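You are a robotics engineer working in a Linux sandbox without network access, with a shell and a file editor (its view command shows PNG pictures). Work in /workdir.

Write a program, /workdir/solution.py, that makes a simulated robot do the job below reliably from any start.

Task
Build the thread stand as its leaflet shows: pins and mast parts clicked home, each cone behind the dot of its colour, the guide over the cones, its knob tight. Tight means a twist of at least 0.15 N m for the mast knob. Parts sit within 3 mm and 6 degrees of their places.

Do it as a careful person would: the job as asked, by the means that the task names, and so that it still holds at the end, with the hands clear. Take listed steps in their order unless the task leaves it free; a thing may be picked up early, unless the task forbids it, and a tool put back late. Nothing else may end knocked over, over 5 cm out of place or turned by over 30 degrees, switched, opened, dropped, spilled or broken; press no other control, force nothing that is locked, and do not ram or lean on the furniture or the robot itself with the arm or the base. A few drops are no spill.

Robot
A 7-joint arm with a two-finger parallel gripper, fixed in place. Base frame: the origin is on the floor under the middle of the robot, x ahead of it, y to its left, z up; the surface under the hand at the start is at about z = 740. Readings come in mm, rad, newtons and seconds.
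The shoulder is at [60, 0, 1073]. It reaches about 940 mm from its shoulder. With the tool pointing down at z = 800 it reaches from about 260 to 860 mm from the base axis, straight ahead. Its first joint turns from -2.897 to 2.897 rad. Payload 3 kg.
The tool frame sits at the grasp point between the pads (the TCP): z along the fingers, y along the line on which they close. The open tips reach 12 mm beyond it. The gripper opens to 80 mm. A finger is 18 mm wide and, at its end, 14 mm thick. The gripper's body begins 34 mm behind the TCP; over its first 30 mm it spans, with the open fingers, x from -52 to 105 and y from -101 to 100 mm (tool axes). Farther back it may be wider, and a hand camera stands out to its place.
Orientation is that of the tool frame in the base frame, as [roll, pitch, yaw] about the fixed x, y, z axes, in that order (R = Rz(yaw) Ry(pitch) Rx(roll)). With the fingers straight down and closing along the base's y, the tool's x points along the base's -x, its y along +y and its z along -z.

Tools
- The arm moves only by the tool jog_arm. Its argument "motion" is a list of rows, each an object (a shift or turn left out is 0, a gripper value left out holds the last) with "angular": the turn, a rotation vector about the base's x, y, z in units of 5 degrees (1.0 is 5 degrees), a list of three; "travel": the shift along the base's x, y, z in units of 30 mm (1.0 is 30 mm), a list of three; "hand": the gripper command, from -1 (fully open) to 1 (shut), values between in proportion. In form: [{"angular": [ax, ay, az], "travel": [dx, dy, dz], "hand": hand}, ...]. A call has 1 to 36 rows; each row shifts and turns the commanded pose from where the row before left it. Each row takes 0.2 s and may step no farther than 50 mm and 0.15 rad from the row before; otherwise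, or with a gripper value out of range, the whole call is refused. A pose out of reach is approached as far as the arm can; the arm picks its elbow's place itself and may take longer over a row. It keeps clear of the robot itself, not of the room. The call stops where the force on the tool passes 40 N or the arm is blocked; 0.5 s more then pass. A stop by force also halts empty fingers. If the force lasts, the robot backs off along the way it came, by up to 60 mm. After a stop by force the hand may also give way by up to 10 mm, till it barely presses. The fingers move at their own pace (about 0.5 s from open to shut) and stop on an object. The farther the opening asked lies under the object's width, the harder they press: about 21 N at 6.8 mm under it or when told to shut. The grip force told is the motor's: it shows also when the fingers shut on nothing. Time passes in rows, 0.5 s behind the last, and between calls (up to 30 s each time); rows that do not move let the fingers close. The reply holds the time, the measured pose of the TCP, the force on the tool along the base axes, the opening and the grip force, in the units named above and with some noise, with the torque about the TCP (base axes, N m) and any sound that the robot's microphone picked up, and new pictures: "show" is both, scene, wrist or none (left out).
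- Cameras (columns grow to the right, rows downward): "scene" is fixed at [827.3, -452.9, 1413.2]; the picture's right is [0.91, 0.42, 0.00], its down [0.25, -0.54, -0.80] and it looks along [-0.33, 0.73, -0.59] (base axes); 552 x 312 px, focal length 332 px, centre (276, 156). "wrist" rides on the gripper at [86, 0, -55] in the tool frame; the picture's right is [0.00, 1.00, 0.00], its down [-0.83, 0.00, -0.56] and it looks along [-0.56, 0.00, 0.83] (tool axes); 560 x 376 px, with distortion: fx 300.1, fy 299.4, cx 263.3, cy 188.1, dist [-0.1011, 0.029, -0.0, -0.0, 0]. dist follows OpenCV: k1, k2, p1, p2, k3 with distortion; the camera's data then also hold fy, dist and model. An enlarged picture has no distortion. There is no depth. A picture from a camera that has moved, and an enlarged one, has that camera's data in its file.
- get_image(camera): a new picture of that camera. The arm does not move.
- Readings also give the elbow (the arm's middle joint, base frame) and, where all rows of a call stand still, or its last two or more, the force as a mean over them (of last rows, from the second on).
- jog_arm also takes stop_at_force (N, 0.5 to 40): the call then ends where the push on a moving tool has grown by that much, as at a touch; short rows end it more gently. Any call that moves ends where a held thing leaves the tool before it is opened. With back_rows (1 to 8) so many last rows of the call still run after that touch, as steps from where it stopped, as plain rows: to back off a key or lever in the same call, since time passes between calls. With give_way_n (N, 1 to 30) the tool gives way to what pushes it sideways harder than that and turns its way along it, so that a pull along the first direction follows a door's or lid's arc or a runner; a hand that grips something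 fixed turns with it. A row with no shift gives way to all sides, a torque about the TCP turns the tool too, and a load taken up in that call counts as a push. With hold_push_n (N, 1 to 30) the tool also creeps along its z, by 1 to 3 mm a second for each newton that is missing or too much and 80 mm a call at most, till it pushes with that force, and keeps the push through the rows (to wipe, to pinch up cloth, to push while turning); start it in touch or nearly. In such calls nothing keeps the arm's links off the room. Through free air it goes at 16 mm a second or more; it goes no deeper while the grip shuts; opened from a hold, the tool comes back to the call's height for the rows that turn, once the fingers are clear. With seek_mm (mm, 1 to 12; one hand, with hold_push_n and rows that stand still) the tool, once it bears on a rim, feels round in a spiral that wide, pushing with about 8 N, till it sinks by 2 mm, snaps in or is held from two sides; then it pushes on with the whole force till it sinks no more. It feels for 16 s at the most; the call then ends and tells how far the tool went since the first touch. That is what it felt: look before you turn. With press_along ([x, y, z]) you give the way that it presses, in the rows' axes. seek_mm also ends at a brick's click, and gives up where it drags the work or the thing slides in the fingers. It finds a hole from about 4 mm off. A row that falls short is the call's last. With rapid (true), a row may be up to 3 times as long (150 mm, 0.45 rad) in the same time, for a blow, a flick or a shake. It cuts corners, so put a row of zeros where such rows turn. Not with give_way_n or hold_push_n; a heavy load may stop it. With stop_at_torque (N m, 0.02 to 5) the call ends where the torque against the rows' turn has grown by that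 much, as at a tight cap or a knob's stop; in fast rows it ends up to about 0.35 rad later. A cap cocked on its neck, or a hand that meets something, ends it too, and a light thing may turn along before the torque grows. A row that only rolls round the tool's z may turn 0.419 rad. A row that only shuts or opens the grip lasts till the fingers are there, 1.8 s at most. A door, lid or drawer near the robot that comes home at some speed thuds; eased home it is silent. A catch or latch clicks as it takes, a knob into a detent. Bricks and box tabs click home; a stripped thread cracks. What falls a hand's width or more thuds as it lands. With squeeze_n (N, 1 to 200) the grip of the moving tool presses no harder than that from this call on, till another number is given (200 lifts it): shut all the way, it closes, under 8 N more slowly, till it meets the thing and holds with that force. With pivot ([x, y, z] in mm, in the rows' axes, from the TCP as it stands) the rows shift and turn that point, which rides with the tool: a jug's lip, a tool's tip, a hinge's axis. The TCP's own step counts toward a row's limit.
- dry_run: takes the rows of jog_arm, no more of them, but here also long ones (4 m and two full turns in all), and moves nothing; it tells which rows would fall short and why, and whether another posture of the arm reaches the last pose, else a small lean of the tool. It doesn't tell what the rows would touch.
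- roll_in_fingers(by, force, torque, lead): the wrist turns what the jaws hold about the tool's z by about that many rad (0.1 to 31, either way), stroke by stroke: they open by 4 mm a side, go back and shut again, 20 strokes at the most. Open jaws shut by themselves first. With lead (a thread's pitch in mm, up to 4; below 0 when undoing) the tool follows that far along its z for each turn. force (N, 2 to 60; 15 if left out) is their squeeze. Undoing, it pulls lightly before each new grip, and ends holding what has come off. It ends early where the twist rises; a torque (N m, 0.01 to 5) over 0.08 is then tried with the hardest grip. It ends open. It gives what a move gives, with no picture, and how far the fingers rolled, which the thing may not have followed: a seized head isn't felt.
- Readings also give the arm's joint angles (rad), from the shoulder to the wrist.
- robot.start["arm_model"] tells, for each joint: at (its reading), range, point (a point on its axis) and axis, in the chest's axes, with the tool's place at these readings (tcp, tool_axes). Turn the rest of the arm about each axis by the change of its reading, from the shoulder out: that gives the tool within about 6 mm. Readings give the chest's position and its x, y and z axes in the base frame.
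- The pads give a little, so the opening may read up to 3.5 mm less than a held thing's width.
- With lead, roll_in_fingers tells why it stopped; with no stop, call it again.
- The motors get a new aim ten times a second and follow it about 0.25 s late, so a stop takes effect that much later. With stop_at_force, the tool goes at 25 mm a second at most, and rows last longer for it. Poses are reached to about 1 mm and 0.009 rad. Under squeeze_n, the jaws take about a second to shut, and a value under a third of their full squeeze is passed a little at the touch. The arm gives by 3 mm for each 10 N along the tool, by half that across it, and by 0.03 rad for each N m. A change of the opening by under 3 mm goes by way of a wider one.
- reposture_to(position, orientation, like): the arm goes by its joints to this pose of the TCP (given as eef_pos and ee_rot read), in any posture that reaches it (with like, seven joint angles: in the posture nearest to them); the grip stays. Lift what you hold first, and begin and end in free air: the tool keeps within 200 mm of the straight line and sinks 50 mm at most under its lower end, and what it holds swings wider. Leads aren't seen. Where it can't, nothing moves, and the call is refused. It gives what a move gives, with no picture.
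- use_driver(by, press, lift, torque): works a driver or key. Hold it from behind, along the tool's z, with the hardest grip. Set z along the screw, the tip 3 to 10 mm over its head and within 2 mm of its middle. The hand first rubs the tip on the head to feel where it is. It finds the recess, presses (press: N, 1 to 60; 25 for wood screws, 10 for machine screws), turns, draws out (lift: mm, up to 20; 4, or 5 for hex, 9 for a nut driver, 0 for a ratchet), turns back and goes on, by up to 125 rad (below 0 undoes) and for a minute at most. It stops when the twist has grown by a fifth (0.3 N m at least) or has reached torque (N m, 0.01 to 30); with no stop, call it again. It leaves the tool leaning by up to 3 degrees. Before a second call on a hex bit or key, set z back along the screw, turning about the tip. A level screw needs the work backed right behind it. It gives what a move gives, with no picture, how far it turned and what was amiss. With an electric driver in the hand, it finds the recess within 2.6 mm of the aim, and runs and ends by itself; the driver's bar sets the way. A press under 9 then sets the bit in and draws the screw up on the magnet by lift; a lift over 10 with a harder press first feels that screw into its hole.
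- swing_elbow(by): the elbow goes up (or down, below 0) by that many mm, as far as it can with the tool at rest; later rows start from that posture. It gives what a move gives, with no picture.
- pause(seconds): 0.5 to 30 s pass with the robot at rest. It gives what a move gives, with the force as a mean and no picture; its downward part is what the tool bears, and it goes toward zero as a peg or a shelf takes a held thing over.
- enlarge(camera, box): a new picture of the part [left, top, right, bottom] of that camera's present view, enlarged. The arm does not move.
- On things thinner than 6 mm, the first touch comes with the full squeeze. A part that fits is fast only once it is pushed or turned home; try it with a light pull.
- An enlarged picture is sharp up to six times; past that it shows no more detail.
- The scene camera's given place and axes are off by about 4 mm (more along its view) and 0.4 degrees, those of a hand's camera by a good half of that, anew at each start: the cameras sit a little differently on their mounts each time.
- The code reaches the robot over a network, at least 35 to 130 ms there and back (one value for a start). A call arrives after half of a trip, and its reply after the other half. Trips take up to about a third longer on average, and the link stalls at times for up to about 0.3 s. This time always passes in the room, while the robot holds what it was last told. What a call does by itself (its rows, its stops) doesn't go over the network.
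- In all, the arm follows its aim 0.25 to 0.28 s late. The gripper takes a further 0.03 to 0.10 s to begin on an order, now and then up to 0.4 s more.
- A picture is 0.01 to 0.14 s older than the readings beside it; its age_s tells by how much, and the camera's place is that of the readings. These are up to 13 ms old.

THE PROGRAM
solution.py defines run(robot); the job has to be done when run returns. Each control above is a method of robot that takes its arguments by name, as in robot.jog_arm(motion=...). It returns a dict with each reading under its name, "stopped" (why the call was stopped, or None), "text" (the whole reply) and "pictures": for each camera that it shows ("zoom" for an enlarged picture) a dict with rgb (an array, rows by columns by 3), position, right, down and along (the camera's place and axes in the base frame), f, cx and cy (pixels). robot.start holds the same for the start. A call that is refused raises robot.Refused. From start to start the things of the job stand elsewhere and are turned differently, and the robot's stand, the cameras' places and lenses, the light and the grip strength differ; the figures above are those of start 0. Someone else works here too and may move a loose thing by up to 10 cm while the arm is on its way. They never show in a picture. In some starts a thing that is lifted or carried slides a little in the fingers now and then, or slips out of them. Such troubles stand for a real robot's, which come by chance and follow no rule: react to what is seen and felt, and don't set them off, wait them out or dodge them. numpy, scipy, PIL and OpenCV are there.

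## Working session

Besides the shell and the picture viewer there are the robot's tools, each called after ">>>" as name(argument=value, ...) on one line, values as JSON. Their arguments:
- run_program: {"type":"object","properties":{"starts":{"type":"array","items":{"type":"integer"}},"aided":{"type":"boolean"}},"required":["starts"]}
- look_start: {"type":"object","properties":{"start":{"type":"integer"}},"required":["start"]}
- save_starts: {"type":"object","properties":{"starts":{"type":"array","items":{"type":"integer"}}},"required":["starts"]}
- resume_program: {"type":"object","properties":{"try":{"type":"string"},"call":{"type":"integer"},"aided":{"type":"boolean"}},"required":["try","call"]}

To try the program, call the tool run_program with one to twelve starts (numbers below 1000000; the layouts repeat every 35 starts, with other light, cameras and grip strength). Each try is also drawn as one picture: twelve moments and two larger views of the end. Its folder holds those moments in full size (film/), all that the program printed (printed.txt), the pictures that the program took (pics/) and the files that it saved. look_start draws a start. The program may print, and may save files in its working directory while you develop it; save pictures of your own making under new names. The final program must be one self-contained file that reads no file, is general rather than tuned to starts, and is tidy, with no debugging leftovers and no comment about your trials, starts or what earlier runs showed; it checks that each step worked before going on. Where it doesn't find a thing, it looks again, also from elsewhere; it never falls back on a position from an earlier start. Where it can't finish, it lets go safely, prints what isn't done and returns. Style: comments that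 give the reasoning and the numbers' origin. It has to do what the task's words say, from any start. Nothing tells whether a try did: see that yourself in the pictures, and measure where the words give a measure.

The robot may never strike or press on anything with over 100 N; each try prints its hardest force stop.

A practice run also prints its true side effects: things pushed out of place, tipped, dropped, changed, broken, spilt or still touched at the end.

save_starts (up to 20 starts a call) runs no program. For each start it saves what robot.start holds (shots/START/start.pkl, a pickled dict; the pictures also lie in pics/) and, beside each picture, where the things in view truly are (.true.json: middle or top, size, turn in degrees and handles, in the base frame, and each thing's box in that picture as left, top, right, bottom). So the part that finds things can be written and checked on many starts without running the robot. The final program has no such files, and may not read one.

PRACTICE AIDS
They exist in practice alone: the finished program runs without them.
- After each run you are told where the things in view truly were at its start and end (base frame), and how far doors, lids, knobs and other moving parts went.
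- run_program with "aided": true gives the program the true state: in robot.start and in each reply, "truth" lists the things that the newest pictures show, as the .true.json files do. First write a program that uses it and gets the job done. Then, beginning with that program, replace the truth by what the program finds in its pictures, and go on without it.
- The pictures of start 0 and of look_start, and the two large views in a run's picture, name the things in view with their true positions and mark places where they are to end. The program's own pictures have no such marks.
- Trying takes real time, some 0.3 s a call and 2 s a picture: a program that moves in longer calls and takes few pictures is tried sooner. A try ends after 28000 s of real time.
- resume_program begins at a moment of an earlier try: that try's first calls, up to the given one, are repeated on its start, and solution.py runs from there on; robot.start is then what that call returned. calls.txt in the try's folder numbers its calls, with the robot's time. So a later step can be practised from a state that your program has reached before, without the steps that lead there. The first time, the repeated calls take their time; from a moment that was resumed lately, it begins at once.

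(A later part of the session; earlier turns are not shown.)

```bash
cd /workdir; wc -l src/* dev/*; cat src/a_geom.py src/b_parts.py
```

```text
  164 src/a_geom.py
   55 src/b_parts.py
  230 src/c_view.py
  153 src/d_arm.py
   86 src/e_plate.py
   75 src/f_world.py
  109 src/g_find.py
  103 src/h_plan.py
  150 src/j_bench.py
  247 src/k_job.py
    5 dev/build.py
   30 dev/cam0.py
   41 dev/collect.py
   58 dev/dims.py
   55 dev/dv.py
   75 dev/explib.py
   83 dev/hooks.py
   13 dev/mont.py
 1732 total
import copy

import cv2
import numpy as np
from scipy.optimize import least_squares
from scipy.spatial.transform import Rotation

# Lengths are in mm, forces in N. A pose is a 4 x 4 matrix; a part's own frame
# has its origin in the middle of its foot and z up its axis.

X, Y, Z = np.eye(3)


def unit(v):
    return v / np.linalg.norm(v, axis=-1, keepdims=True)


def turn(axis, degrees):
    return Rotation.from_rotvec(unit(axis) * np.radians(degrees)).as_matrix()


def pose(place=(0, 0, 0), axes=np.eye(3)):
    T = np.eye(4)
    T[:3, :3], T[:3, 3] = axes, place
    return T


def carry(T, points):
    return np.asarray(points, float) @ T[:3, :3].T + T[:3, 3]


def shifted(T, by):
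    return pose(T[:3, 3] + by, T[:3, :3])


def swing(a, b):
    """The smallest rotation that takes direction a to direction b."""
    normal = np.cross(a, b)
    size = np.linalg.norm(normal)
    if size < 1e-9:
        return np.eye(3) if a @ b > 0 else turn(np.cross(a, X + 0.3 * Y + 0.1 * Z), 180)
    return Rotation.from_rotvec(normal / size * np.arctan2(size, a @ b)).as_matrix()


def angle(a, b):
    return np.degrees(np.arccos(np.clip(unit(a) @ unit(b), -1, 1)))


def bearing(v):
    return np.degrees(np.arctan2(v[1], v[0]))


def wrap(degrees, period=360):
    return (degrees + period / 2) % period - period / 2


def lattice(*ranges):
    return np.stack(np.meshgrid(*ranges, indexing="ij"), -1).reshape(-1, len(ranges))


def box_distance(points, low, high):
    """Signed distance from a box, below 0 inside."""
    q = np.maximum(np.asarray(low) - points, points - np.asarray(high))
    return np.linalg.norm(np.maximum(q, 0), axis=-1) + np.minimum(q.max(-1), 0)


def box_skin(low, high, step):
    """Points spread over a box's faces."""
    points = lattice(*[np.linspace(a, b, int((b - a) / step) + 2) for a, b in zip(low, high)])
    return points[box_distance(points, low, high) > -1e-6]


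class Shape:
    """A part as a solid of revolution and boxes, with the edges a camera sees on it.

    profile: (z, radius) pairs up the axis; boxes: (low, high) corners, their edges used if `edged`;
    rings: (x, y, z, radius) of round edges; squares: (x, y, z, side) of square ones.
    """

    paint = None

    def __init__(self, profile=(), boxes=(), rings=(), squares=(), step=2.0, edged=True):
        self.profile = np.array(profile, float).reshape(-1, 2)
        self.boxes = np.array(boxes, float).reshape(-1, 2, 3)
        self.step = step
        lines = [np.zeros((0, 6))]
        for x, y, z, radius in rings:
            a = np.linspace(0, 2 * np.pi, max(16, int(6.3 * radius / step)), endpoint=False)
            c, s = np.cos(a), np.sin(a)
            lines.append(np.c_[x + radius * c, y + radius * s, z + 0 * a, -s, c, 0 * a])
        for x, y, z, side in squares:
            for k in range(4):
                R = turn(Z, 90 * k)
                lines.append(self._line([x, y, z] + R @ [side / 2, -side / 2, 0], R @ Y * side))
        for low, high in self.boxes if edged else ():
            for k, way in enumerate(np.diag(high - low)):
                for corner in lattice(*[(low[i],) if i == k else (low[i], high[i]) for i in range(3)]):
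                    lines.append(self._line(corner, way))
        self.creases = np.vstack(lines)
        corners = [b for b in self.boxes.reshape(-1, 3)]
        corners += [[s * r, s * r, z] for z, r in self.profile for s in (-1, 1)]
        self.low, self.high = np.min(corners, 0), np.max(corners, 0)
        self.middle = (self.low + self.high) / 2
        self.size = np.linalg.norm(self.high - self.low)
        self.height = self.high[2]

    def _line(self, start, way):
        count = max(2, int(np.linalg.norm(way) / self.step))
        along = (np.arange(count)[:, None] + 0.5) / count
        return np.c_[start + along * way, np.tile(unit(way), (count, 1))]

    def distance(self, points):
        """About the signed distance of points, given in the part's frame, from its skin."""
        best = np.full(points.shape[:-1], np.inf)
        if len(self.profile):
            z, radius = self.profile.T
            q = np.stack([np.hypot(points[..., 0], points[..., 1]) - np.interp(points[..., 2], z, radius),
                          np.maximum(z[0] - points[..., 2], points[..., 2] - z[-1])], -1)
            best = np.linalg.norm(np.maximum(q, 0), axis=-1) + np.minimum(q.max(-1), 0)
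        for low, high in self.boxes:
            best = np.minimum(best, box_distance(points, low, high))
        return best

    def edges(self, eye):
        """Points and directions of the creases and outlines that show from the eye."""
        lines = [self.creases]
        for (z0, r0), (z1, r1) in zip(self.profile, self.profile[1:]):
            # A ray grazes a cone where the skin's normal is square to it.
            slope = (r1 - r0) / (z1 - z0)
            cosine = (r0 + slope * (eye[2] - z0)) / max(np.hypot(eye[0], eye[1]), 1e-6)
            if abs(cosine) < 1 and z1 - z0 > 2:
                for side in (-1, 1):
                    out = turn(Z, bearing(eye) + side * np.degrees(np.arccos(cosine))) @ X
                    lines.append(self._line(out * r0 + Z * z0, out * (r1 - r0) + Z * (z1 - z0)))
        lines = np.vstack(lines)
        depths = np.geomspace(1, self.size, 28)[:, None, None]
        seen = (self.distance(lines[:, :3] + depths * unit(eye - lines[:, :3])) > -0.25).all(0)
        return lines[seen, :3], lines[seen, 3:]

    def skin(self, step=6.0):
        """Points spread over the part's surface."""
        points = [self.creases[::max(1, int(step / self.step)), :3]]
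        if len(self.profile):
            for z in np.linspace(0, self.height, int(self.height / step) + 2):
                radius = np.interp(z, *self.profile.T)
                a = np.linspace(0, 2 * np.pi, max(4, int(6.3 * radius / step)), endpoint=False)
                points.append(np.c_[radius * np.cos(a), radius * np.sin(a), z + 0 * a])
        return np.vstack(points)


def post(side, z0, z1):
    return (-side / 2, -side / 2, z0), (side / 2, side / 2, z1)


def finger_boxes(opening):
    """Both fingers in the tool frame: an 18 mm wide tip 14 mm thick, then a thicker root."""
    boxes = []
    for side in (-1, 1):
        for half, inner, outer, z0, z1 in ((9, 0, 14, -9, 12), (10, 4, 21, -21, -9), (11, 6, 28, -36, -21)):
            ys = sorted([side * (opening / 2 + inner), side * (opening / 2 + outer)])
            boxes.append(((-half, ys[0], z0), (half, ys[1], z1)))
    return boxes


# The kit, as measured with the hand camera. Heights count from the bench, which the task puts at 740.
BENCH = 740.0
BOARD_TOP = BENCH + 9
PLATE_TOP = BOARD_TOP + 23.2
PIN_PLACES = (-99, -33, 33, 99)  # along the plate; its frame lies in its top, in the middle of the pin row
DOT_ROW, MAST_ROW = -38, 54      # in front of and behind the pin row

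BOARD = Shape(boxes=[((-400, -150, -9), (400, 150, 0))], step=10)
LEAFLET = Shape(boxes=[((-212, 0, 0), (212, 3, 299))], step=8)
LEAFLET_LEAN = 30
# Dots and holes place the plate better than its rim, which blurs into its side.
PLATE = Shape(boxes=[((-140, -50, -23.2), (140, 74, 0))], edged=False, squares=[(0, MAST_ROW, 0, 10.9)], step=1.5,
              rings=[(x, y, z, r) for x in PIN_PLACES for y, z, r in ((0, 0, 4.85), (DOT_ROW, 0.6, 7.25))])


class Part(Shape):
    """A kind of part.

    paint: its colour class (steel has none: it mirrors the bench); sides: in how many turns it fits,
    0 for any; grip: where the fingers take it; width: their opening there; lies: its tilts when toppled.
    """

    def __init__(self, name, count, paint, sides, grip, width, lies, **geometry):
        super().__init__(**geometry)
        self.name, self.count, self.paint, self.sides = name, count, paint, sides
        self.grip, self.width, self.lies = np.array(grip, float), width, lies
        inside = lattice(*[np.linspace(a, b, int((b - a) / 2) + 2) for a, b in zip(self.low, self.high)])
        inside = inside[self.distance(inside) < -3]
        self.core = inside[np.linspace(0, len(inside) - 1, 40).astype(int)]


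PIN = Part("pin", 4, None, 0, (0, 0, 111), 8.7, [90],
           profile=[(0, 3.8), (0.8, 4.5), (117.5, 4.5), (123, 2.3)], rings=[(0, 0, 0.8, 4.5), (0, 0, 123, 2.3)])
HOLDER = Part("cone holder", 4, "dark", 0, (0, 0, 22), 29.8, [112, 180],
              profile=[(0, 24.9), (3.7, 24.9), (3.71, 16.4), (34, 12.7)],
              rings=[(0, 0, 0, 24.9), (0, 0, 3.7, 24.9), (0, 0, 3.71, 16.4), (0, 0, 34, 12.7), (0, 0, 34, 4.9)])
CONE = Part("cone", 4, "thread", 0, (0, 0, 61), 34.8, [96, 180], step=2.5,
            profile=[(0, 23), (6, 22.4), (65, 16.2), (69, 11), (75, 11)],
            rings=[(0, 0, 0, 23), (0, 0, 6, 22.4), (0, 0, 69, 11), (0, 0, 75, 11), (0, 0, 75, 8.3)])
CAP = Part("cap", 4, "white", 0, (0, 0, 13.5), 30.0, [90],
           profile=[(0, 15.8), (12, 15.8)], rings=[(0, 0, z, r) for z in (0, 12) for r in (15.8, 5.2)])
MAST = Part("black mast", 1, "dark", 4, (0, 0, 119), 16.8, [90], step=3,
            boxes=[post(10, 0, 18), post(16.7, 18, 134)], squares=[(0, 0, 134, 10.9)])
EXTENSION = Part("mast extension", 1, None, 4, (0, 0, 87), 9.4, [90], profile=[(106, 2.5), (113, 2.5), (114, 1.8)],
                 boxes=[post(10, 0, 94), post(8, 94, 105)], rings=[(0, 0, 114, 1.8)])
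# The guide's frame lies under its square hole; the bar is MAST_ROW in front of it, over the pins.
GUIDE = Part("guide", 1, "white", 1, (0, -9, 13.5), 21.4, [], step=3,
             boxes=[((-112, -62, 0), (112, -46, 14)), ((-11, -46, 0), (11, 11, 14))],
             rings=[(x, -MAST_ROW, z, 2.5) for x in PIN_PLACES for z in (0, 14)],
             squares=[(0, 0, z, 8.6) for z in (0, 14)])
KNOB = Part("knob", 1, "dark", 0, (0, 0, 14), 23.0, [90, 180], step=1.5,
            profile=[(0, 11.6), (15, 11.6), (18, 10)], rings=[(0, 0, 0, 11.6), (0, 0, 17, 10.8)])
PARTS = GUIDE, CONE, MAST, HOLDER, CAP, KNOB, PIN, EXTENSION   # those easiest to tell come first
```

```bash
cd /workdir; cat src/c_view.py src/d_arm.py
```

```text
# Brightness and two hue channels; hue counts double, since shadows leave it alone.
CONTRAST = np.float32([[1 / 3, 1.4, -0.8], [1 / 3, 0, 1.6], [1 / 3, -1.4, -0.8]])


class Camera:
    """A picture's camera. mount: the correction of its place and its turn, in its own axes."""

    def __init__(self, picture, mount):
        self.picture = picture
        self.size = np.array(picture["rgb"].shape[1::-1])
        # The given centre counts from a pixel's corner, OpenCV from its middle.
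        self.centre = np.array([picture["cx"], picture["cy"]]) - 0.5
        self.focal = np.array([picture["f"], picture.get("fy", picture["f"])])
        self.k1, self.k2 = picture.get("dist", (0, 0))[:2]
        u, _, v = np.linalg.svd(np.array([picture["right"], picture["down"], picture["along"]], float).T)
        self.given_axes = u @ v
        self.remount(mount)

    def remount(self, mount):
        self.eye = np.array(self.picture["position"]) + self.given_axes @ mount[:3]
        self.axes = self.given_axes @ Rotation.from_rotvec(mount[3:6]).as_matrix()

    def project(self, points):
        q = (np.asarray(points, float) - self.eye) @ self.axes
        xy = q[..., :2] / np.maximum(q[..., 2:], 1)
        rr = np.minimum((xy * xy).sum(-1, keepdims=True), 2)
        return xy * (1 + self.k1 * rr + self.k2 * rr * rr) * self.focal + self.centre

    def ray(self, pixels):
        xy = bent = (np.asarray(pixels, float) - self.centre) / self.focal
        for _ in range(8):
            rr = (xy * xy).sum(-1, keepdims=True)
            xy = bent / (1 + self.k1 * rr + self.k2 * rr * rr)
        return np.concatenate([xy, np.ones_like(xy[..., :1])], -1) @ self.axes.T

    def on_level(self, pixels, z):
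        way = self.ray(pixels)
        return self.eye + way * (z - self.eye[2]) / np.minimum(way[..., 2:], -1e-3)

    def scale(self, point):
        """Pixels for each mm at this point."""
        return self.focal[0] / max((point - self.eye) @ self.axes[:, 2], 1)


class View(Camera):
    """A picture taken with the tool at a known pose, so that the fingers can be left out of it."""

    def __init__(self, picture, mount, tool=None, opening=80.0):
        super().__init__(picture, mount)
        self.rgb = np.asarray(picture["rgb"])
        # Edges count by their ratio, the same in light and shade; the offset keeps grain down.
        self.lifted = self.rgb + np.float32(4 + 0.2 * self.rgb.mean())
        self.clear = np.ones(self.rgb.shape[:2], np.uint8)
        if tool is not None:
            for low, high in finger_boxes(opening):
                corners = carry(tool, lattice(*zip(np.subtract(low, 0.8), np.add(high, 0.8))))
                cv2.fillConvexPoly(self.clear, cv2.convexHull(self.project(corners).astype(np.int32)), 0)
        self.white = None    # the plate's colour in this camera
        self.screen = []     # things that may hide what is looked for
        self._fields = {}

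    def within(self, frame):
        """The same picture, with its camera given in another frame and nothing in the way."""
        view = copy.copy(self)
        view.eye, view.axes = (self.eye - frame[:3, 3]) @ frame[:3, :3], frame[:3, :3].T @ self.axes
        view.screen = []
        return view

    def plan_view(self, corner, count, pitch):
        """The picture laid onto the level plane through corner: colours and where they are valid."""
        grid = lattice(np.arange(count[0]), np.arange(count[1]), [0]).reshape(*count, 3) * pitch + corner
        pixels = self.project(grid)
        return self.sample(self.rgb, pixels).astype(np.float32), self.shows(pixels)

    @staticmethod
    def sample(image, pixels):
        flat = np.asarray(pixels, np.float32).reshape(-1, 2)
        count = len(flat)
        # remap takes maps of under 32767 a side only.
        grid = np.concatenate([flat, np.zeros((-count % 1024 + 1024 * (count == 0), 2), np.float32)])
        values = cv2.remap(image, grid.reshape(-1, 1024, 2), None, cv2.INTER_LINEAR)
        return values.reshape((-1,) + image.shape[2:])[:count].reshape(np.shape(pixels)[:-1] + image.shape[2:])

    def shows(self, pixels):
        return self.sample(self.clear, pixels) > 0

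    def smooth(self, blur):
        if ("smooth", blur) not in self._fields:
            self._fields["smooth", blur] = cv2.GaussianBlur(self.lifted, (0, 0), blur)
        return self._fields["smooth", blur]

    def tone(self, colours):
        """Against the plate's white, as logarithms: brightness, red over blue, green over both."""
        r, g, b = np.moveaxis(np.log((colours + 3.0) / (self.white + 3.0)), -1, 0)
        return (r + g + b) / 3, r - b, 2 * g - r - b

    def paint(self, name):
        """How well each pixel fits a colour class, 0 to 1.

        The limits lie between the parts and what is around them: wood and board are redder
        than white by 0.17 to 0.45, the mat is greener by 0.5, and thread is off by 0.8 or more.
        """
        if name not in self._fields:
            light, red, green = self.tone(cv2.GaussianBlur(self.rgb.astype(np.float32), (0, 0), 0.8))
            if name == "thread":
                margins = [(np.hypot(red, green) - 0.68) / 2]
            elif name == "brown":
                margins = [0.3 * red - green - 0.055, red - 0.12]
            elif name == "white":
                margins = [(light + 0.5) / 2, 0.11 - red, red + 0.3, 0.2 - np.abs(green)]
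            else:
                margins = [(-0.45 - light) / 2, np.interp(light, (-1.6, -1.1), (0.32, 0.14)) - red, red + 0.45,
                           0.22 - np.abs(green)]
            self._fields[name] = (np.clip(0.5 + np.min(margins, 0) / 0.08, 0, 1) * self.clear).astype(np.float32)
        return self._fields[name]

    def edge_field(self, blur):
        """Edge strength (0 to 1) times the edge's doubled direction, smeared by blur pixels."""
        blur = float(np.clip(round(blur * 2) / 2, 0.7, 12))
        if ("edges", blur) not in self._fields:
            fine = max(0.7, blur / 2)
            image = np.log(self.smooth(fine)) @ CONTRAST
            gx, gy = (cv2.Sobel(image, cv2.CV_32F, *way, scale=fine * 2.5 / 8) for way in ((1, 0), (0, 1)))
            field = np.dstack([(gx * gx - gy * gy).sum(2), 2 * (gx * gy).sum(2)])
            field /= np.linalg.norm(field, axis=2, keepdims=True) + 0.1 ** 2
            self._fields["edges", blur] = cv2.GaussianBlur(field * self.clear[..., None], (0, 0), blur * 0.8)
        return self._fields["edges", blur]

    def outline(self, shape, T):
        """The shape's visible edge points, their pixels and the edges' normals in the picture."""
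        points, ways = shape.edges(carry(np.linalg.inv(T), self.eye))
        pixels = self.project(carry(T, points))
        along = self.project(carry(T, points + 0.2 * ways)) - pixels
        keep = np.linalg.norm(along, axis=1) > 0.03 * self.scale(carry(T, shape.middle))
        return points[keep], pixels[keep], unit(along[keep])[:, ::-1] * (1, -1)

    def match(self, shape, T, reach):
        """For each edge point, the nearest strong edge in the picture within reach mm across it."""
        points, pixels, normals = self.outline(shape, T)
        keep = self.shows(pixels) & ~hidden(carry(T, points), self.eye, self.screen)
        points, pixels, normals = points[keep], pixels[keep], normals[keep]
        scale = self.scale(carry(T, shape.middle))
        blur = 0.7 if scale < 4 else 1.2
        span = max(reach * scale, 2.0)
        offsets = np.arange(-np.ceil(span * 2) - 2, np.ceil(span * 2) + 3) / 2
        line = pixels[:, None] + offsets[:, None] * normals[:, None]
        beside = normals[:, None, ::-1] * (1, -1) * max(1.0, 0.4 * scale)
        values = sum(self.sample(self.smooth(blur), line + k * beside) for k in (-1, 0, 1))
        # One divisor for each line: a logarithm would shift a blurred edge to its dark side.
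        values = values / (values.mean(1, keepdims=True) + 1) @ CONTRAST
        rise = np.linalg.norm(values[:, 2:] - values[:, :-2], axis=2) * 2.5 * blur * self.shows(line[:, 1:-1])
        left, mid, right = rise[:, :-2], rise[:, 1:-1], rise[:, 2:]
        worth = np.where((mid >= left) & (mid > right), np.sqrt(mid) * np.exp(-(offsets[2:-2] / span) ** 2), 0)
        at = np.arange(len(points)), worth.argmax(1)
        between = (left - right)[at] / np.minimum(2 * (left - 2 * mid + right)[at], -1e-6)
        found = pixels + (offsets[2:-2][at[1]] + np.clip(between, -0.5, 0.5) / 2)[:, None] * normals
        strength = np.where(worth[at] > 0, mid[at] ** 2 / (mid[at] ** 2 + 0.05 ** 2), 0)
        return points, found, normals, strength


def nudged(T, change, about):
    """The pose shifted by change[:3] and turned by change[3:] about the part's point `about`."""
    R = Rotation.from_rotvec(change[3:]).as_matrix()
    pivot = carry(T, about)
    return pose(pivot + change[:3] + R @ (T[:3, 3] - pivot), R @ T[:3, :3])


def refine(shape, T, views, slack, reach=(3, 2, 1.2, 0.7, 0.5), expected=None, about=None):
    """Fit a pose to the edges in the views; give it and the share of its edges that were found.

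    slack: how far the pose may plausibly be from the expected one, in mm along and degrees about
    the base axes. It decides only what the pictures leave open, such as the range of a thin pin.
    """
    about = shape.middle if about is None else about
    expected = T if expected is None else expected
    slack = np.r_[slack[:3], np.radians(slack[3:])]
    quality = 0.0
    for span in reach:
        matches = [(view, *view.match(shape, T, span)) for view in views]
        matches = [m for m in matches if len(m[1]) > 5]
        if not matches:
            return T, 0.0
        scales = np.concatenate([np.full(len(m[1]), m[0].scale(carry(T, shape.middle))) for m in matches])
        strength = np.concatenate([m[4] for m in matches])

        def misfit(U):
            return np.concatenate([((view.project(carry(U, points)) - found) * normals).sum(1)
                                   for view, points, found, normals, _ in matches]) / scales

        tolerance = np.maximum(0.4 * span, 0.5 / scales)
        for _ in range(3):
            error = misfit(T)
            slope = np.stack([(misfit(nudged(T, 1e-3 * e, about)) - error) / 1e-3 for e in np.eye(6)], 1)
            # All the edges together count as one measurement good to 0.03 mm.
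            weight = strength / (1 + (error / tolerance) ** 2) ** 2 / len(error) / 0.03 ** 2
            off = np.r_[carry(T, about) - carry(expected, about),
                        Rotation.from_matrix(T[:3, :3] @ expected[:3, :3].T).as_rotvec()]
            normal = slope.T @ (weight[:, None] * slope) + np.diag(slack ** -2.0)
            T = nudged(T, -np.linalg.solve(normal, slope.T @ (weight * error) + off / slack ** 2), about)
        quality = np.mean(strength / (1 + (misfit(T) / np.maximum(0.35, 0.6 / scales)) ** 4))
    return T, quality


def search(shape, poses, shifts, views, blur=1.5, keep=4):
    """The best few of all poses times all shifts, as (score, pose): by their edges, and their colour if any."""
    ranked = []
    for T in poses:
        fill = 1.0
        if shape.paint:
            cores = [view.project(carry(T, shape.core) + shifts[:, None]) for view in views]
            fill = (sum(view.sample(view.paint(shape.paint), core).mean(1) for view, core in zip(views, cores))
                    / np.maximum(sum(view.shows(core).mean(1) for view, core in zip(views, cores)), 0.3))
            if fill.max() < 0.4:
                continue
        edges, seen = np.zeros((2, len(shifts)))
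        for view in views:
            points, _, normals = view.outline(shape, T)
            if len(points):
                every = len(points) // 70 + 1
                pixels = view.project(carry(T, points[::every]) + shifts[:, None])
                nx, ny = normals[::every].T
                field = view.sample(view.edge_field(blur * view.scale(carry(T, shape.middle))), pixels)
                edges += np.einsum("spk,pk->s", field, np.c_[nx * nx - ny * ny, 2 * nx * ny]) / len(nx)
                seen += view.shows(pixels).mean(1)
        # What two views agree on counts for more than what one shows.
        score = fill * edges / (seen + 0.4)
        ranked.append((score.max(), shifted(T, shifts[score.argmax()])))
    return sorted(ranked, key=lambda item: -item[0])[:keep]


class Trouble(Exception):
    """A step went wrong in a way that looking again may mend."""


SHOULDER = np.array([60.0, 0.0, 1073.0])
FINGERS_DOWN = np.diag([-1.0, 1.0, -1.0])


def tool_axes(heading, lean=0.0):
    """Fingers down and the camera looking along the heading; a lean above 0 tips the fingers that way."""
    return turn(Z, heading) @ turn(Y, -lean) @ FINGERS_DOWN


def wrist_roll(T):
    """How far the hand is turned from facing away from the shoulder; the last joint allows -119 to 209."""
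    level = swing(T[:3, 2], -Z) @ T[:3, :3]
    return wrap(bearing(-level[:, 0]) - bearing(T[:3, 3] - SHOULDER) - 45) + 45


def wrist_point(T):
    """Where forearm and wrist meet: by the arm model 207 behind the TCP and 88 off the tool's axis."""
    behind = T[:3, 3] - 207 * T[:3, 2]
    outward = unit((behind - SHOULDER) * (1, 1, 0))
    return behind - 88 * unit(outward - (outward @ T[:3, 2]) * T[:3, 2])


def reachable(T, spare=15.0):
    """The arm is straight with its wrist 719 from the shoulder, and folded at 230; spare: mm to keep in hand."""
    return (235 + spare < np.linalg.norm(wrist_point(T) - SHOULDER) < 719 - spare
            and abs(wrist_roll(T) - 45) < 162 - spare / 2)


def between(A, B, step):
    """Poses from A to B, a row apart. The hand rolls the way that its last joint allows."""
    headings = [wrist_roll(T) + bearing(T[:3, 3] - SHOULDER) for T in (A, B)]
    leans = [Rotation.from_matrix(swing(-Z, T[:3, 2])).as_rotvec() for T in (A, B)]
    turning = np.hypot(np.radians(headings[1] - headings[0]), np.linalg.norm(leans[1] - leans[0]))
    count = int(max(np.linalg.norm(B[:3, 3] - A[:3, 3]) / step, turning / min(0.125, step / 100))) + 1
    return [pose(A[:3, 3] + s * (B[:3, 3] - A[:3, 3]),
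                 Rotation.from_rotvec(leans[0] + s * (leans[1] - leans[0])).as_matrix()
                 @ tool_axes(headings[0] + s * (headings[1] - headings[0])))
            for s in np.arange(1, count + 1) / count]


class Arm:
    """The robot's controls, in poses."""

    def __init__(self, robot):
        self.robot = robot
        self.mount, self.white = np.zeros(6), None
        self.note(robot.start)
        self.first = self.T, robot.start["pictures"]["wrist"]
        self.at_rest = True

    def note(self, reply):
        self.reply = reply
        self.T = pose(reply["eef_pos"], Rotation.from_euler("xyz", reply["ee_rot"]).as_matrix())
        self.opening = reply["grip_width"]
        return reply

    @property
    def place(self):
        return self.T[:3, 3]

    def jog(self, rows, **options):
        self.at_rest = False
        return self.note(self.robot.jog_arm(motion=rows, **options))

    def rest(self):
        """The arm creeps by up to 1 mm more after a move; pictures and fine moves wait for that."""
        if not self.at_rest:
            self.note(self.robot.pause(seconds=0.5))
            self.at_rest = True

    def follow(self, poses, opening=None, step=45.0, **options):
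        """Go through the poses; give why the arm stopped early, if it did."""
        rows, last = [], self.T
        for goal in poses:
            # The arm follows 0.25 s late: a still row keeps it from cutting the corner.
            rows += [{}] if rows else []
            for T in between(last, goal, step):
                spin = Rotation.from_matrix(T[:3, :3] @ last[:3, :3].T).as_rotvec(degrees=True)
                rows.append({"travel": list((T[:3, 3] - last[:3, 3]) / 30), "angular": list(spin / 5)})
                last = T
        if opening is not None:
            rows[0]["hand"] = 1 - opening / 40
        for first in range(0, len(rows), 36):
            if self.jog(rows[first:first + 36], **options)["stopped"]:
                return self.reply["stopped"]
        return None

    def move(self, *poses, **options):
        stopped = self.follow(poses, **options)
        if stopped:
            raise Trouble(stopped)

    def settle(self, T, within=0.6, point=np.zeros(3)):
        """Correct until a point riding with the tool is level with its place; each move errs by about 1 mm."""
        for _ in range(5):
            self.rest()
            off = carry(T, point) - carry(self.T, point)
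            askew = Rotation.from_matrix(T[:3, :3] @ self.T[:3, :3].T).magnitude() > 0.012
            if np.linalg.norm(off[:2]) < within and abs(off[2]) < within + 0.7 and not askew:
                return
            if askew:
                self.move(T, step=20)
            else:
                self.move(shifted(self.T, off), step=20)

    def grip(self, opening):
        self.jog([{"hand": 1 - opening / 40}])

    def press(self, force, rows=10, **options):
        """Creep straight down until the tool pushes with that force; tell whether something snapped."""
        reply = self.jog([{}] * rows, hold_push_n=force, press_along=[0, 0, -1], **options)
        return "snap" in reply["text"]

    def camera(self, T=None):
        """The hand camera as it is with the tool at T."""
        camera = Camera(self.first[1], self.mount)
        motion = (self.T if T is None else T) @ np.linalg.inv(self.first[0])
        camera.eye, camera.axes = carry(motion, camera.eye), motion[:3, :3] @ camera.axes
        return camera

    def look(self, points=None, screen=()):
        """A hand camera picture, enlarged (sharp up to six times) to just hold the points."""
        self.rest()
        if points is None:
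            picture = self.robot.get_image(camera="wrist")["pictures"]["wrist"]
        else:
            camera = self.camera()
            pixels = np.clip(camera.project(points), 0, camera.size)
            low, high = pixels.min(0), pixels.max(0)
            half = camera.size / 2 * np.clip(((high - low) / camera.size).max(), 1 / 6, 1)
            middle = np.clip((low + high) / 2, half, camera.size - half)
            box = np.r_[middle - half, middle + half]
            picture = self.robot.enlarge(camera="wrist", box=[float(v) for v in box])["pictures"]["zoom"]
        view = View(picture, self.mount, self.T, self.opening)
        view.white, view.screen = self.white, list(screen)
        return view

    def facing(self, target, heading, dip, distance):
        """The tool pose at which the camera looks at the target along a heading, dip degrees down."""
        T = pose(axes=tool_axes(heading, 55.8 - dip))   # the camera dips 55.8 with the fingers straight down
        camera = self.camera(T)
        return shifted(T, target - distance * camera.axes[:, 2] - camera.eye)


def around(shape, T, margin):
    """The corners of a part's box, with a margin."""
    return carry(T, lattice(*zip(shape.low - margin, shape.high + margin)))
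```

```bash
cd /workdir; cat src/e_plate.py src/f_world.py src/g_find.py src/h_plan.py
```

```text
def find_plate(view):
    """The plate's pose by its row of four dots with the row of four holes behind it, or None."""
    middle = view.on_level(view.size / 2, PLATE_TOP)
    corner = middle - (450, 450, 0)
    image, valid = view.plan_view(corner, (900, 900), 1.0)
    # A closing a little wider than a dot paints dots and holes over with the plate's white.
    ground = cv2.morphologyEx(image, cv2.MORPH_CLOSE, cv2.getStructuringElement(cv2.MORPH_ELLIPSE, (21, 21)))
    marks = (((image + 8) / (ground + 8)).min(2) < 0.76) & valid
    _, _, stats, centres = cv2.connectedComponentsWithStats(marks.astype(np.uint8))
    # Holes (71 mm2) and dots (154 mm2) are round spots; blur may widen or thin them.
    area, extent = stats[:, cv2.CC_STAT_AREA], stats[:, 2:4].max(1)
    spots = np.c_[centres[:, ::-1], 0 * area][(area > 25) & (area < 330) & (extent ** 2 < 2.4 * area)] + corner
    pattern = np.array([(x, y, 0) for y in (DOT_ROW, 0) for x in PIN_PLACES] + [(0, MAST_ROW, 0)], float)
    guesses = []
    for a, b in np.argwhere(np.abs(np.linalg.norm(spots[:, None] - spots, axis=2) - 198) < 6):
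        axes = turn(Z, bearing(spots[b] - spots[a]))
        T = pose((spots[a] + spots[b]) / 2 - DOT_ROW * axes[:, 1], axes)
        hits = np.linalg.norm(carry(T, pattern)[:, None] - spots, axis=2).min(1) < 4
        if hits.sum() >= 6:
            guesses.append(refine(PLATE, T, [view], (10, 10, 3, 0.1, 0.1, 5)))
    T, quality = max(guesses, key=lambda guess: guess[1], default=(None, 0))
    return T if quality > 0.55 else None


def calibrate(views, plate):
    """The camera's mount and the plate's pose that fit pictures of the plate from several sides."""
    mount = np.zeros(6)
    # The task puts the camera about 2.5 mm and 0.25 degrees off; the plate lies level.
    slack = np.r_[[3.0] * 3, [0.005] * 3, [20.0] * 3, [0.003, 0.003, 0.2]]
    poses = [refine(PLATE, search(PLATE, [plate], lattice(*[np.arange(-10, 11.0)] * 2, [0]), [view])[0][1],
                    [view], (5, 5, 3, 1, 1, 2))[0] for view in views]
    for reach in (1.0, 1.0, 0.7, 0.5):
        matches = [(view, *view.match(PLATE, T, reach)) for view, T in zip(views, poses)]

        def misfit(change):
            T = nudged(plate, change[6:], np.zeros(3))
            errors = [(change + np.r_[mount, np.zeros(6)]) / slack * 0.5]
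            for view, points, found, normals, strength in matches:
                view.remount(mount + change[:6])
                error = ((view.project(carry(T, points)) - found) * normals).sum(1) / view.scale(T[:3, 3])
                errors.append(error * np.sqrt(strength))
            return np.concatenate(errors)

        change = least_squares(misfit, np.zeros(12), loss="soft_l1", f_scale=0.4, x_scale=slack).x
        misfit(change)
        mount, plate = mount + change[:6], nudged(plate, change[6:], np.zeros(3))
        poses = [plate] * len(views)
    return mount, plate




def colours(points, views):
    """The middle colour at these points over all views that show them."""
    seen = [view.sample(view.rgb, view.project(points))[view.shows(view.project(points))] for view in views]
    return np.median(np.vstack(seen), 0)


def find_board(plate, views):
    """The board lies under the plate and square to it, where brown inside its rim meets wood outside."""
    guess = shifted(plate, Z * (BOARD_TOP - plate[2, 3]))
    rim = BOARD.creases[BOARD.creases[:, 2] == 0]
    outward = np.sign(rim[:, :3]) * (1 - np.abs(rim[:, 3:])) * (3, 3, 0)
    shifts = lattice(np.arange(-120, 121, 3.0), np.arange(-75, 76, 3.0), [0])
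    score = np.zeros(len(shifts))
    for view in views:
        inner, outer = (view.project(carry(guess, rim[:, :3] + k * outward + shifts[:, None])) for k in (-1, 1))
        brown = view.paint("brown")
        score += ((view.sample(brown, inner) - view.sample(brown, outer)) * view.shows(inner) * view.shows(outer)).sum(1)
    return refine(BOARD, guess @ pose(shifts[score.argmax()]), views, (3, 3, 0.1, 0.01, 0.01, 1), reach=(2, 2))[0]


def find_leaflet(plate, views):
    """The leaflet stands behind the plate and faces it."""
    poses = [pose(carry(plate, (0, 200, BENCH + 3 - plate[2, 3])), plate[:3, :3] @ turn(Z, yaw) @ turn(X, -LEAFLET_LEAN))
             for yaw in np.arange(-24, 25, 2)]
    shifts = lattice(np.arange(-180, 181, 6.0), np.arange(-90, 121, 6.0), [0]) @ plate[:3, :3].T
    return max((refine(LEAFLET, T, views, (9, 9, 0.1, 0.1, 0.1, 3), reach=(6, 4, 3, 2))
                for _, T in search(LEAFLET, poses, shifts, views, blur=4, keep=3)), key=lambda fit: fit[1])[0]


def hue(points, views):
    _, red, green = views[0].tone(colours(points, views))
    return bearing((red, green))


class Thing:
    """A shape at a pose. doubt: how far off that pose may be."""

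    def __init__(self, shape, T, doubt=0.0):
        self.shape, self.T, self.doubt = shape, T, doubt
        self.hue = None    # of a cone's thread

    @property
    def middle(self):
        return carry(self.T, self.shape.middle)

    def meets(self, low, high):
        """Whether its bounding box reaches into that one."""
        half = np.abs(self.T[:3, :3]) @ (self.shape.high - self.shape.low) / 2
        return bool((self.middle + half > low).all() and (self.middle - half < high).all())

    def distance(self, points):
        return self.shape.distance((points - self.T[:3, 3]) @ self.T[:3, :3])


def block(T, low, high, doubt=0.0):
    return Thing(Shape(boxes=[(low, high)], edged=False), T, doubt)


# The hand's body, the plug and the camera on it, and the wrist: low corner, high corner, room to keep.
HAND = [((-33, -102, -100), (33, 102, -34), 4), ((-53, -35, -110), (-33, 35, -45), 5),
        ((33, -32, -110), (107, 32, -44), 6), ((-60, -60, -260), (60, 60, -100), 15)]
HAND_SKIN = np.vstack([np.insert(box_skin(low, high, 9 + room / 2), 3, room, 1) for low, high, room in HAND])


def hand_skin(opening, load=None):
    """Points on the hand and on what it holds, in the tool frame, each with the room that it needs."""
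    points = [box_skin(low, high, 5) for low, high in finger_boxes(opening)]
    if load is not None:
        points.append(carry(load.T, load.shape.skin()))
    return np.vstack([np.insert(np.vstack(points), 3, 1.0, 1), HAND_SKIN])


def room(T, skin, things):
    """How much more room than it needs the hand has with the tool at T, up to 20."""
    points = carry(T, skin[:, :3])
    least = 20.0
    low, high = points.min(0), points.max(0)
    for thing in things:
        if thing.meets(low - 40, high + 40):
            least = min(least, (thing.distance(points) - skin[:, 3]).min() - thing.doubt)
    return least


def route(start, goal, skin, things):
    """Poses that lead to the goal: straight if that is free, else over the top at the lowest free height."""
    need = min(room(start, skin, things), room(goal, skin, things), 13.0) - 1
    top = max(start[2, 3], goal[2, 3])
    ways = [[goal]] + [[shifted(T, Z * (z - T[2, 3])) for T in (start, goal)] + [goal]
                       for z in np.arange(top, max(top + 70, 1200), 30)]
    for poses in ways:
        legs = zip([start] + poses, poses, (need,) if len(poses) == 1 else (min(need, 0), max(need, 8), min(need, 0)))
        if all(reachable(T, 3) and room(T, skin, things) >= least
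               for A, B, least in legs for T in between(A, B, 18)):
            return poses
    return None


def hidden(points, eye, things):
    """Which of the points the things hide from the eye."""
    covered = np.zeros(len(points), bool)
    if len(points):
        rays = points + np.arange(1.5, 180, 4)[:, None, None] * unit(eye - points)
        low, high = rays.min((0, 1)), rays.max((0, 1))
        for thing in things:
            if thing.meets(low, high):
                covered |= (thing.distance(rays) < -0.3).any(0)
    return covered


def ground(points, floors):
    """The height of what lies under the points: bench, board or plate."""
    height = np.full(points.shape[:-1], BENCH)
    for floor in floors:
        local = carry(np.linalg.inv(floor.T), points)[..., :2]
        height[box_distance(local, floor.shape.low[:2], floor.shape.high[:2]) < 0] = floor.T[2, 3]
    return height


def rests(part, axes, toppled):
    """The ways in which a part may rest, as poses with its lowest point at 0 and its middle over the origin."""
    if toppled:
        ways = [turn(Z, yaw) @ turn(X, tilt) for tilt in part.lies for yaw in range(0, 360, 10 if tilt < 180 else 360)]
    elif part is GUIDE:
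        ways = [turn(Z, yaw) for yaw in range(0, 360, 5)]
    elif part in (CAP, HOLDER, KNOB):
        # Small parts may lie half on the board's edge, the more aslant the smaller they are.
        ways = [np.eye(3)] + [turn(axis, side * 380 / part.high[0]) for axis in (X, Y) for side in (-1, 1)]
    else:
        ways = [turn(Z, yaw) for yaw in range(0, 90, 30 if part.sides else 90)]
    skin = part.skin()
    return [pose(-R @ part.middle * (1, 1, 0) - Z * (skin @ R[2]).min(), R) for R in axes @ np.reshape(ways, (-1, 3, 3))]


def coloured(part, T, views):
    """The share of the part's body that has its colour, over the views that show it."""
    core = carry(T, part.core)
    shares = []
    for view in views:
        pixels = view.project(core)
        pixels = pixels[view.shows(pixels) & ~hidden(core, view.eye, view.screen)]
        shares.append(view.sample(view.paint(part.paint), pixels) if part.paint else np.ones(len(pixels)))
    shares = np.concatenate(shares)
    return shares.mean() if len(shares) > 8 else 0.0


def convincing(part, T, quality, views):
    """Real parts show over half of their edges, chance likenesses under a third."""
    return quality > 0.42 and coloured(part, T, views) > 0.5


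def discover(part, views, spots, floors, known, count, toppled=False):
    """Up to count parts of a kind that the views show around the spots (30 mm apart) and that aren't known yet."""
    ways = rests(part, floors[-1].T[:3, :3], toppled)
    cell = lattice(*[np.arange(-15, 16, 3.0)] * 2, [0])
    found = []
    for spot in spots if ways and count > 0 else ():
        places = spot + cell
        places[:, 2] = np.mean([ground(places + way, floors) for way in lattice((-5, 5), (-5, 5), [0])], 0)
        middles = places + carry(ways[0], part.middle)
        near = [view for view in views if view.shows(view.project(middles)).mean() > 0.5]
        if part.paint and not any(view.sample(view.paint(part.paint), view.project(middles)).max() > 0.6
                                  for view in near):
            continue
        near = [view for view in near if not hidden(middles[::10], view.eye, known).all()]
        # The plate is as white as the guide, and too small to hold it unseen.
        if near and not (part is GUIDE and places[:, 2].max() > BOARD_TOP + 5):
            middle = places[len(places) // 2]
            found += search(part, [shifted(T, middle) for T in ways], places - middle, near, keep=1)
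    things = []
    for _, T in sorted(found, key=lambda item: -item[0])[:6 * count + 12]:
        if len(things) < count and not any((thing.distance(carry(T, part.core)) < 0).mean() > 0.25
                                           for thing in known + things):
            for view in views:
                view.screen = known + things
            T, quality = refine(part, T, views, (4, 4, 2, 10, 10, 10), reach=(3, 2, 1.5, 1))
            if convincing(part, T, quality, views):
                things.append(Thing(part, T, 2.0))
    return things


def locate(thing, views, span=6.0):
    """A resting part's exact pose from close views, or None if it isn't about where it was."""
    part, T = thing.shape, thing.T
    poses, slack = [T], (4, 4, 2, 10, 10, 10)
    if part in (PIN, MAST, EXTENSION) and angle(T[:3, 2], Z) < 10:
        # Their racks hold them upright and at one height, which settles their range.
        slack = (4, 4, 1, 1, 1, 10)
    if part in (CAP, HOLDER, KNOB):
        poses += [nudged(T, np.r_[0, 0, 0, 0.2 * side * axis], part.middle) for axis in (X, Y) for side in (-1, 1)]
    steps = np.arange(-span, span + 0.1, 1.0)
    fits = [refine(part, guess, views, slack, reach=(2, 1.5, 1, 0.7, 0.5), expected=T)
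            for _, guess in search(part, poses, lattice(steps, steps, [0]), views, blur=0.8, keep=2)]
    T, quality = max(fits, key=lambda fit: fit[1], default=(T, 0))
    return T if convincing(part, T, quality, views) else None


def held(load, tool, views):
    """Where a part now sits in the fingers, in the tool frame, or None if it doesn't show there.

    The flat pads centre it and keep its axis in their plane; it can slide and swing in that plane.
    """
    part = load.shape
    axis = unit(load.T[:3, 2] * (1, 0, 1))
    frame = pose(carry(load.T, part.grip) * (1, 0, 1), np.c_[np.cross(Y, axis), Y, axis])
    spin = bearing(frame[:3, :3].T @ load.T[:3, 0])
    R = turn(Z, spin - wrap(spin, 90))
    expected = pose(-R @ part.grip, R)
    views = [view.within(tool @ frame) for view in views]
    best = refine(part, expected, views, (0.7, 0.5, 2, 0.7, 1, 1), reach=(2, 1.5, 1, 0.7, 0.5), about=part.grip)
    swings = [nudged(expected, np.radians([0, 0, 0, 0, by, 0]), part.grip) for by in range(-48, 49, 3)]
    for _, T in search(part, swings, lattice(np.arange(-4, 4.1), [0], np.arange(-16, 6.1)), views, blur=0.8, keep=2):
        fit = refine(part, T, views, (1.5, 0.5, 2, 0.7, 3, 1), reach=(1.5, 1, 0.7, 0.5), about=part.grip)
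        # Along the camera's view a picture tells little, so a slide has to fit clearly better.
        if fit[1] > best[1] + 0.08:
            best = fit
    return frame @ best[0] if best[1] > 0.3 else None


class Seat:
    """Where a part belongs.

    on: the thing that takes it; offset: its final place in that thing's frame; depth: how far above that
    it first meets the thing; push: the force that seats it; fall: how far it may slide by itself, down a pin.
    """

    def __init__(self, on, offset, depth, push=0.0, fall=0.0, axes=np.eye(3)):
        self.on, self.offset, self.depth, self.push, self.fall = on, pose(offset, axes), depth, push, fall

    @property
    def T(self):
        return self.on.T @ self.offset


def spins(part):
    return range(0, 360, 360 // part.sides if part.sides else 15)


def grasps(thing, floors):
    """Tool poses that take a part, each as (cost, pose, spin and pitch on the part); upright and deep is cheap."""
    part = thing.shape
    tips = lattice((-9, 0, 9), np.outer((1, -1), part.width / 2 + np.array([0, 10, 21])).ravel(), [12])
    line = carry(thing.T, lattice([part.grip[0]], [part.grip[1]], np.arange(0.5, part.height)))
    for spin in (90, 270) if part is GUIDE else spins(part):
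        for pitch in range(-60, 61, 5):
            R = thing.T[:3, :3] @ tool_axes(spin, pitch)
            tilt, sideways = angle(R[:, 2], -Z), abs(90 - angle(R[:, 1], Z))
            if tilt > 62 or sideways > 25:
                continue
            # The hand pitches about the lower half of its pads, and rises till its tips clear the ground.
            T = pose(carry(thing.T, part.grip - 6 * Z) - 6 * R[:, 2], R)
            around_tips = carry(T, tips)[:, None] + lattice((-2, 2), (-2, 2), [0])
            T = shifted(T, Z * max(0.0, (ground(around_tips, floors) + 1.5 - around_tips[..., 2]).max()))
            on_pad = carry(np.linalg.inv(T), line)
            contact = ((np.abs(on_pad[:, 0]) < 9) & (np.abs(on_pad[:, 2] - 1.5) < 10.5)).sum()
            if contact >= 5 and reachable(T):
                yield 0.6 * abs(pitch) + 0.5 * tilt + sideways + 4 * max(0, 10 - contact), T, spin, pitch


def plan_release(load, seat, things, roll):
    """The best (cost, tool pose) at which to let go of the load at its seat, or None."""
    part = load.shape
    skin = hand_skin(part.width + 10)
    options = []
    for spin in spins(part):
        T = seat.T @ pose(axes=turn(Z, spin)) @ np.linalg.inv(load.T)
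        if reachable(T) and reachable(shifted(T, Z * (seat.depth + 40))):
            # Room to roll either way is worth more than a short way; the knob needs it for its strokes.
            options.append((0.02 * abs(wrist_roll(T) - roll) + 0.2 * max(0, abs(wrist_roll(T) - 45) - 110), T))
    best = None
    for cost, T in sorted(options, key=lambda option: option[0]):
        if best and cost >= best[0]:
            break
        for fall in np.arange(0, seat.fall + 1, 3.0):
            spare = room(shifted(T, Z * fall), skin, things)
            if spare >= 0:
                if all(room(shifted(T, Z * up), skin, things) >= 0 for up in np.arange(fall + 15, seat.depth + 40, 15)):
                    total = cost + 0.3 * fall + (0 if seat.fall > 5 else max(0, 4 - spare))
                    if not best or total < best[0]:
                        best = total, shifted(T, Z * fall)
                break
    return best


APPROACH = 55.0   # the hand's last look is from this far back along its fingers


def backed(T, by=APPROACH):
    return shifted(T, -by * T[:3, 2])


def plan_grasp(thing, seat, floors, others, roll, avoid=()):
    """The best (tool pose, opening) to take a part so that it can then be put on its seat, or None.

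    avoid: tool poses that have failed.
    """
    part = thing.shape
    exact = [Thing(part, thing.T)] + floors
    releases, best = {}, None
    options = [(cost + 0.03 * abs(wrist_roll(T) - roll) + 30 * any(np.abs(T - bad)[:3, :3].max() < 0.3 for bad in avoid),
                T, spin, pitch) for cost, T, spin, pitch in grasps(thing, floors)]
    for cost, T, spin, pitch in sorted(options, key=lambda option: option[0]):
        if best and cost >= best[0]:
            break
        if part is KNOB and seat.push and pitch or not reachable(backed(T)) or not reachable(shifted(T, 40 * Z)):
            continue
        for gap, penalty in ((14, 0), (8, 8)):
            skin = hand_skin(part.width + gap)
            way = [backed(T, by) for by in (0, 15, 35, APPROACH)] + [shifted(T, Z * up) for up in (20, 40)]
            if room(T, skin, exact) < 0 or room(T, skin, others) < 0:
                continue
            spare = min(room(U, skin, others) for U in way)
            key = (spin if part is GUIDE else 0, pitch)
            if spare >= 0 and key not in releases:
                releases[key] = plan_release(Thing(part, np.linalg.inv(T) @ thing.T), seat, floors + others, roll)
            if spare >= 0 and releases[key]:
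                total = cost + penalty + 2.5 * max(0, 8 - spare) + releases[key][0]
                if not best or total < best[0]:
                    best = total, T, part.width + gap
    return best and best[1:]
```

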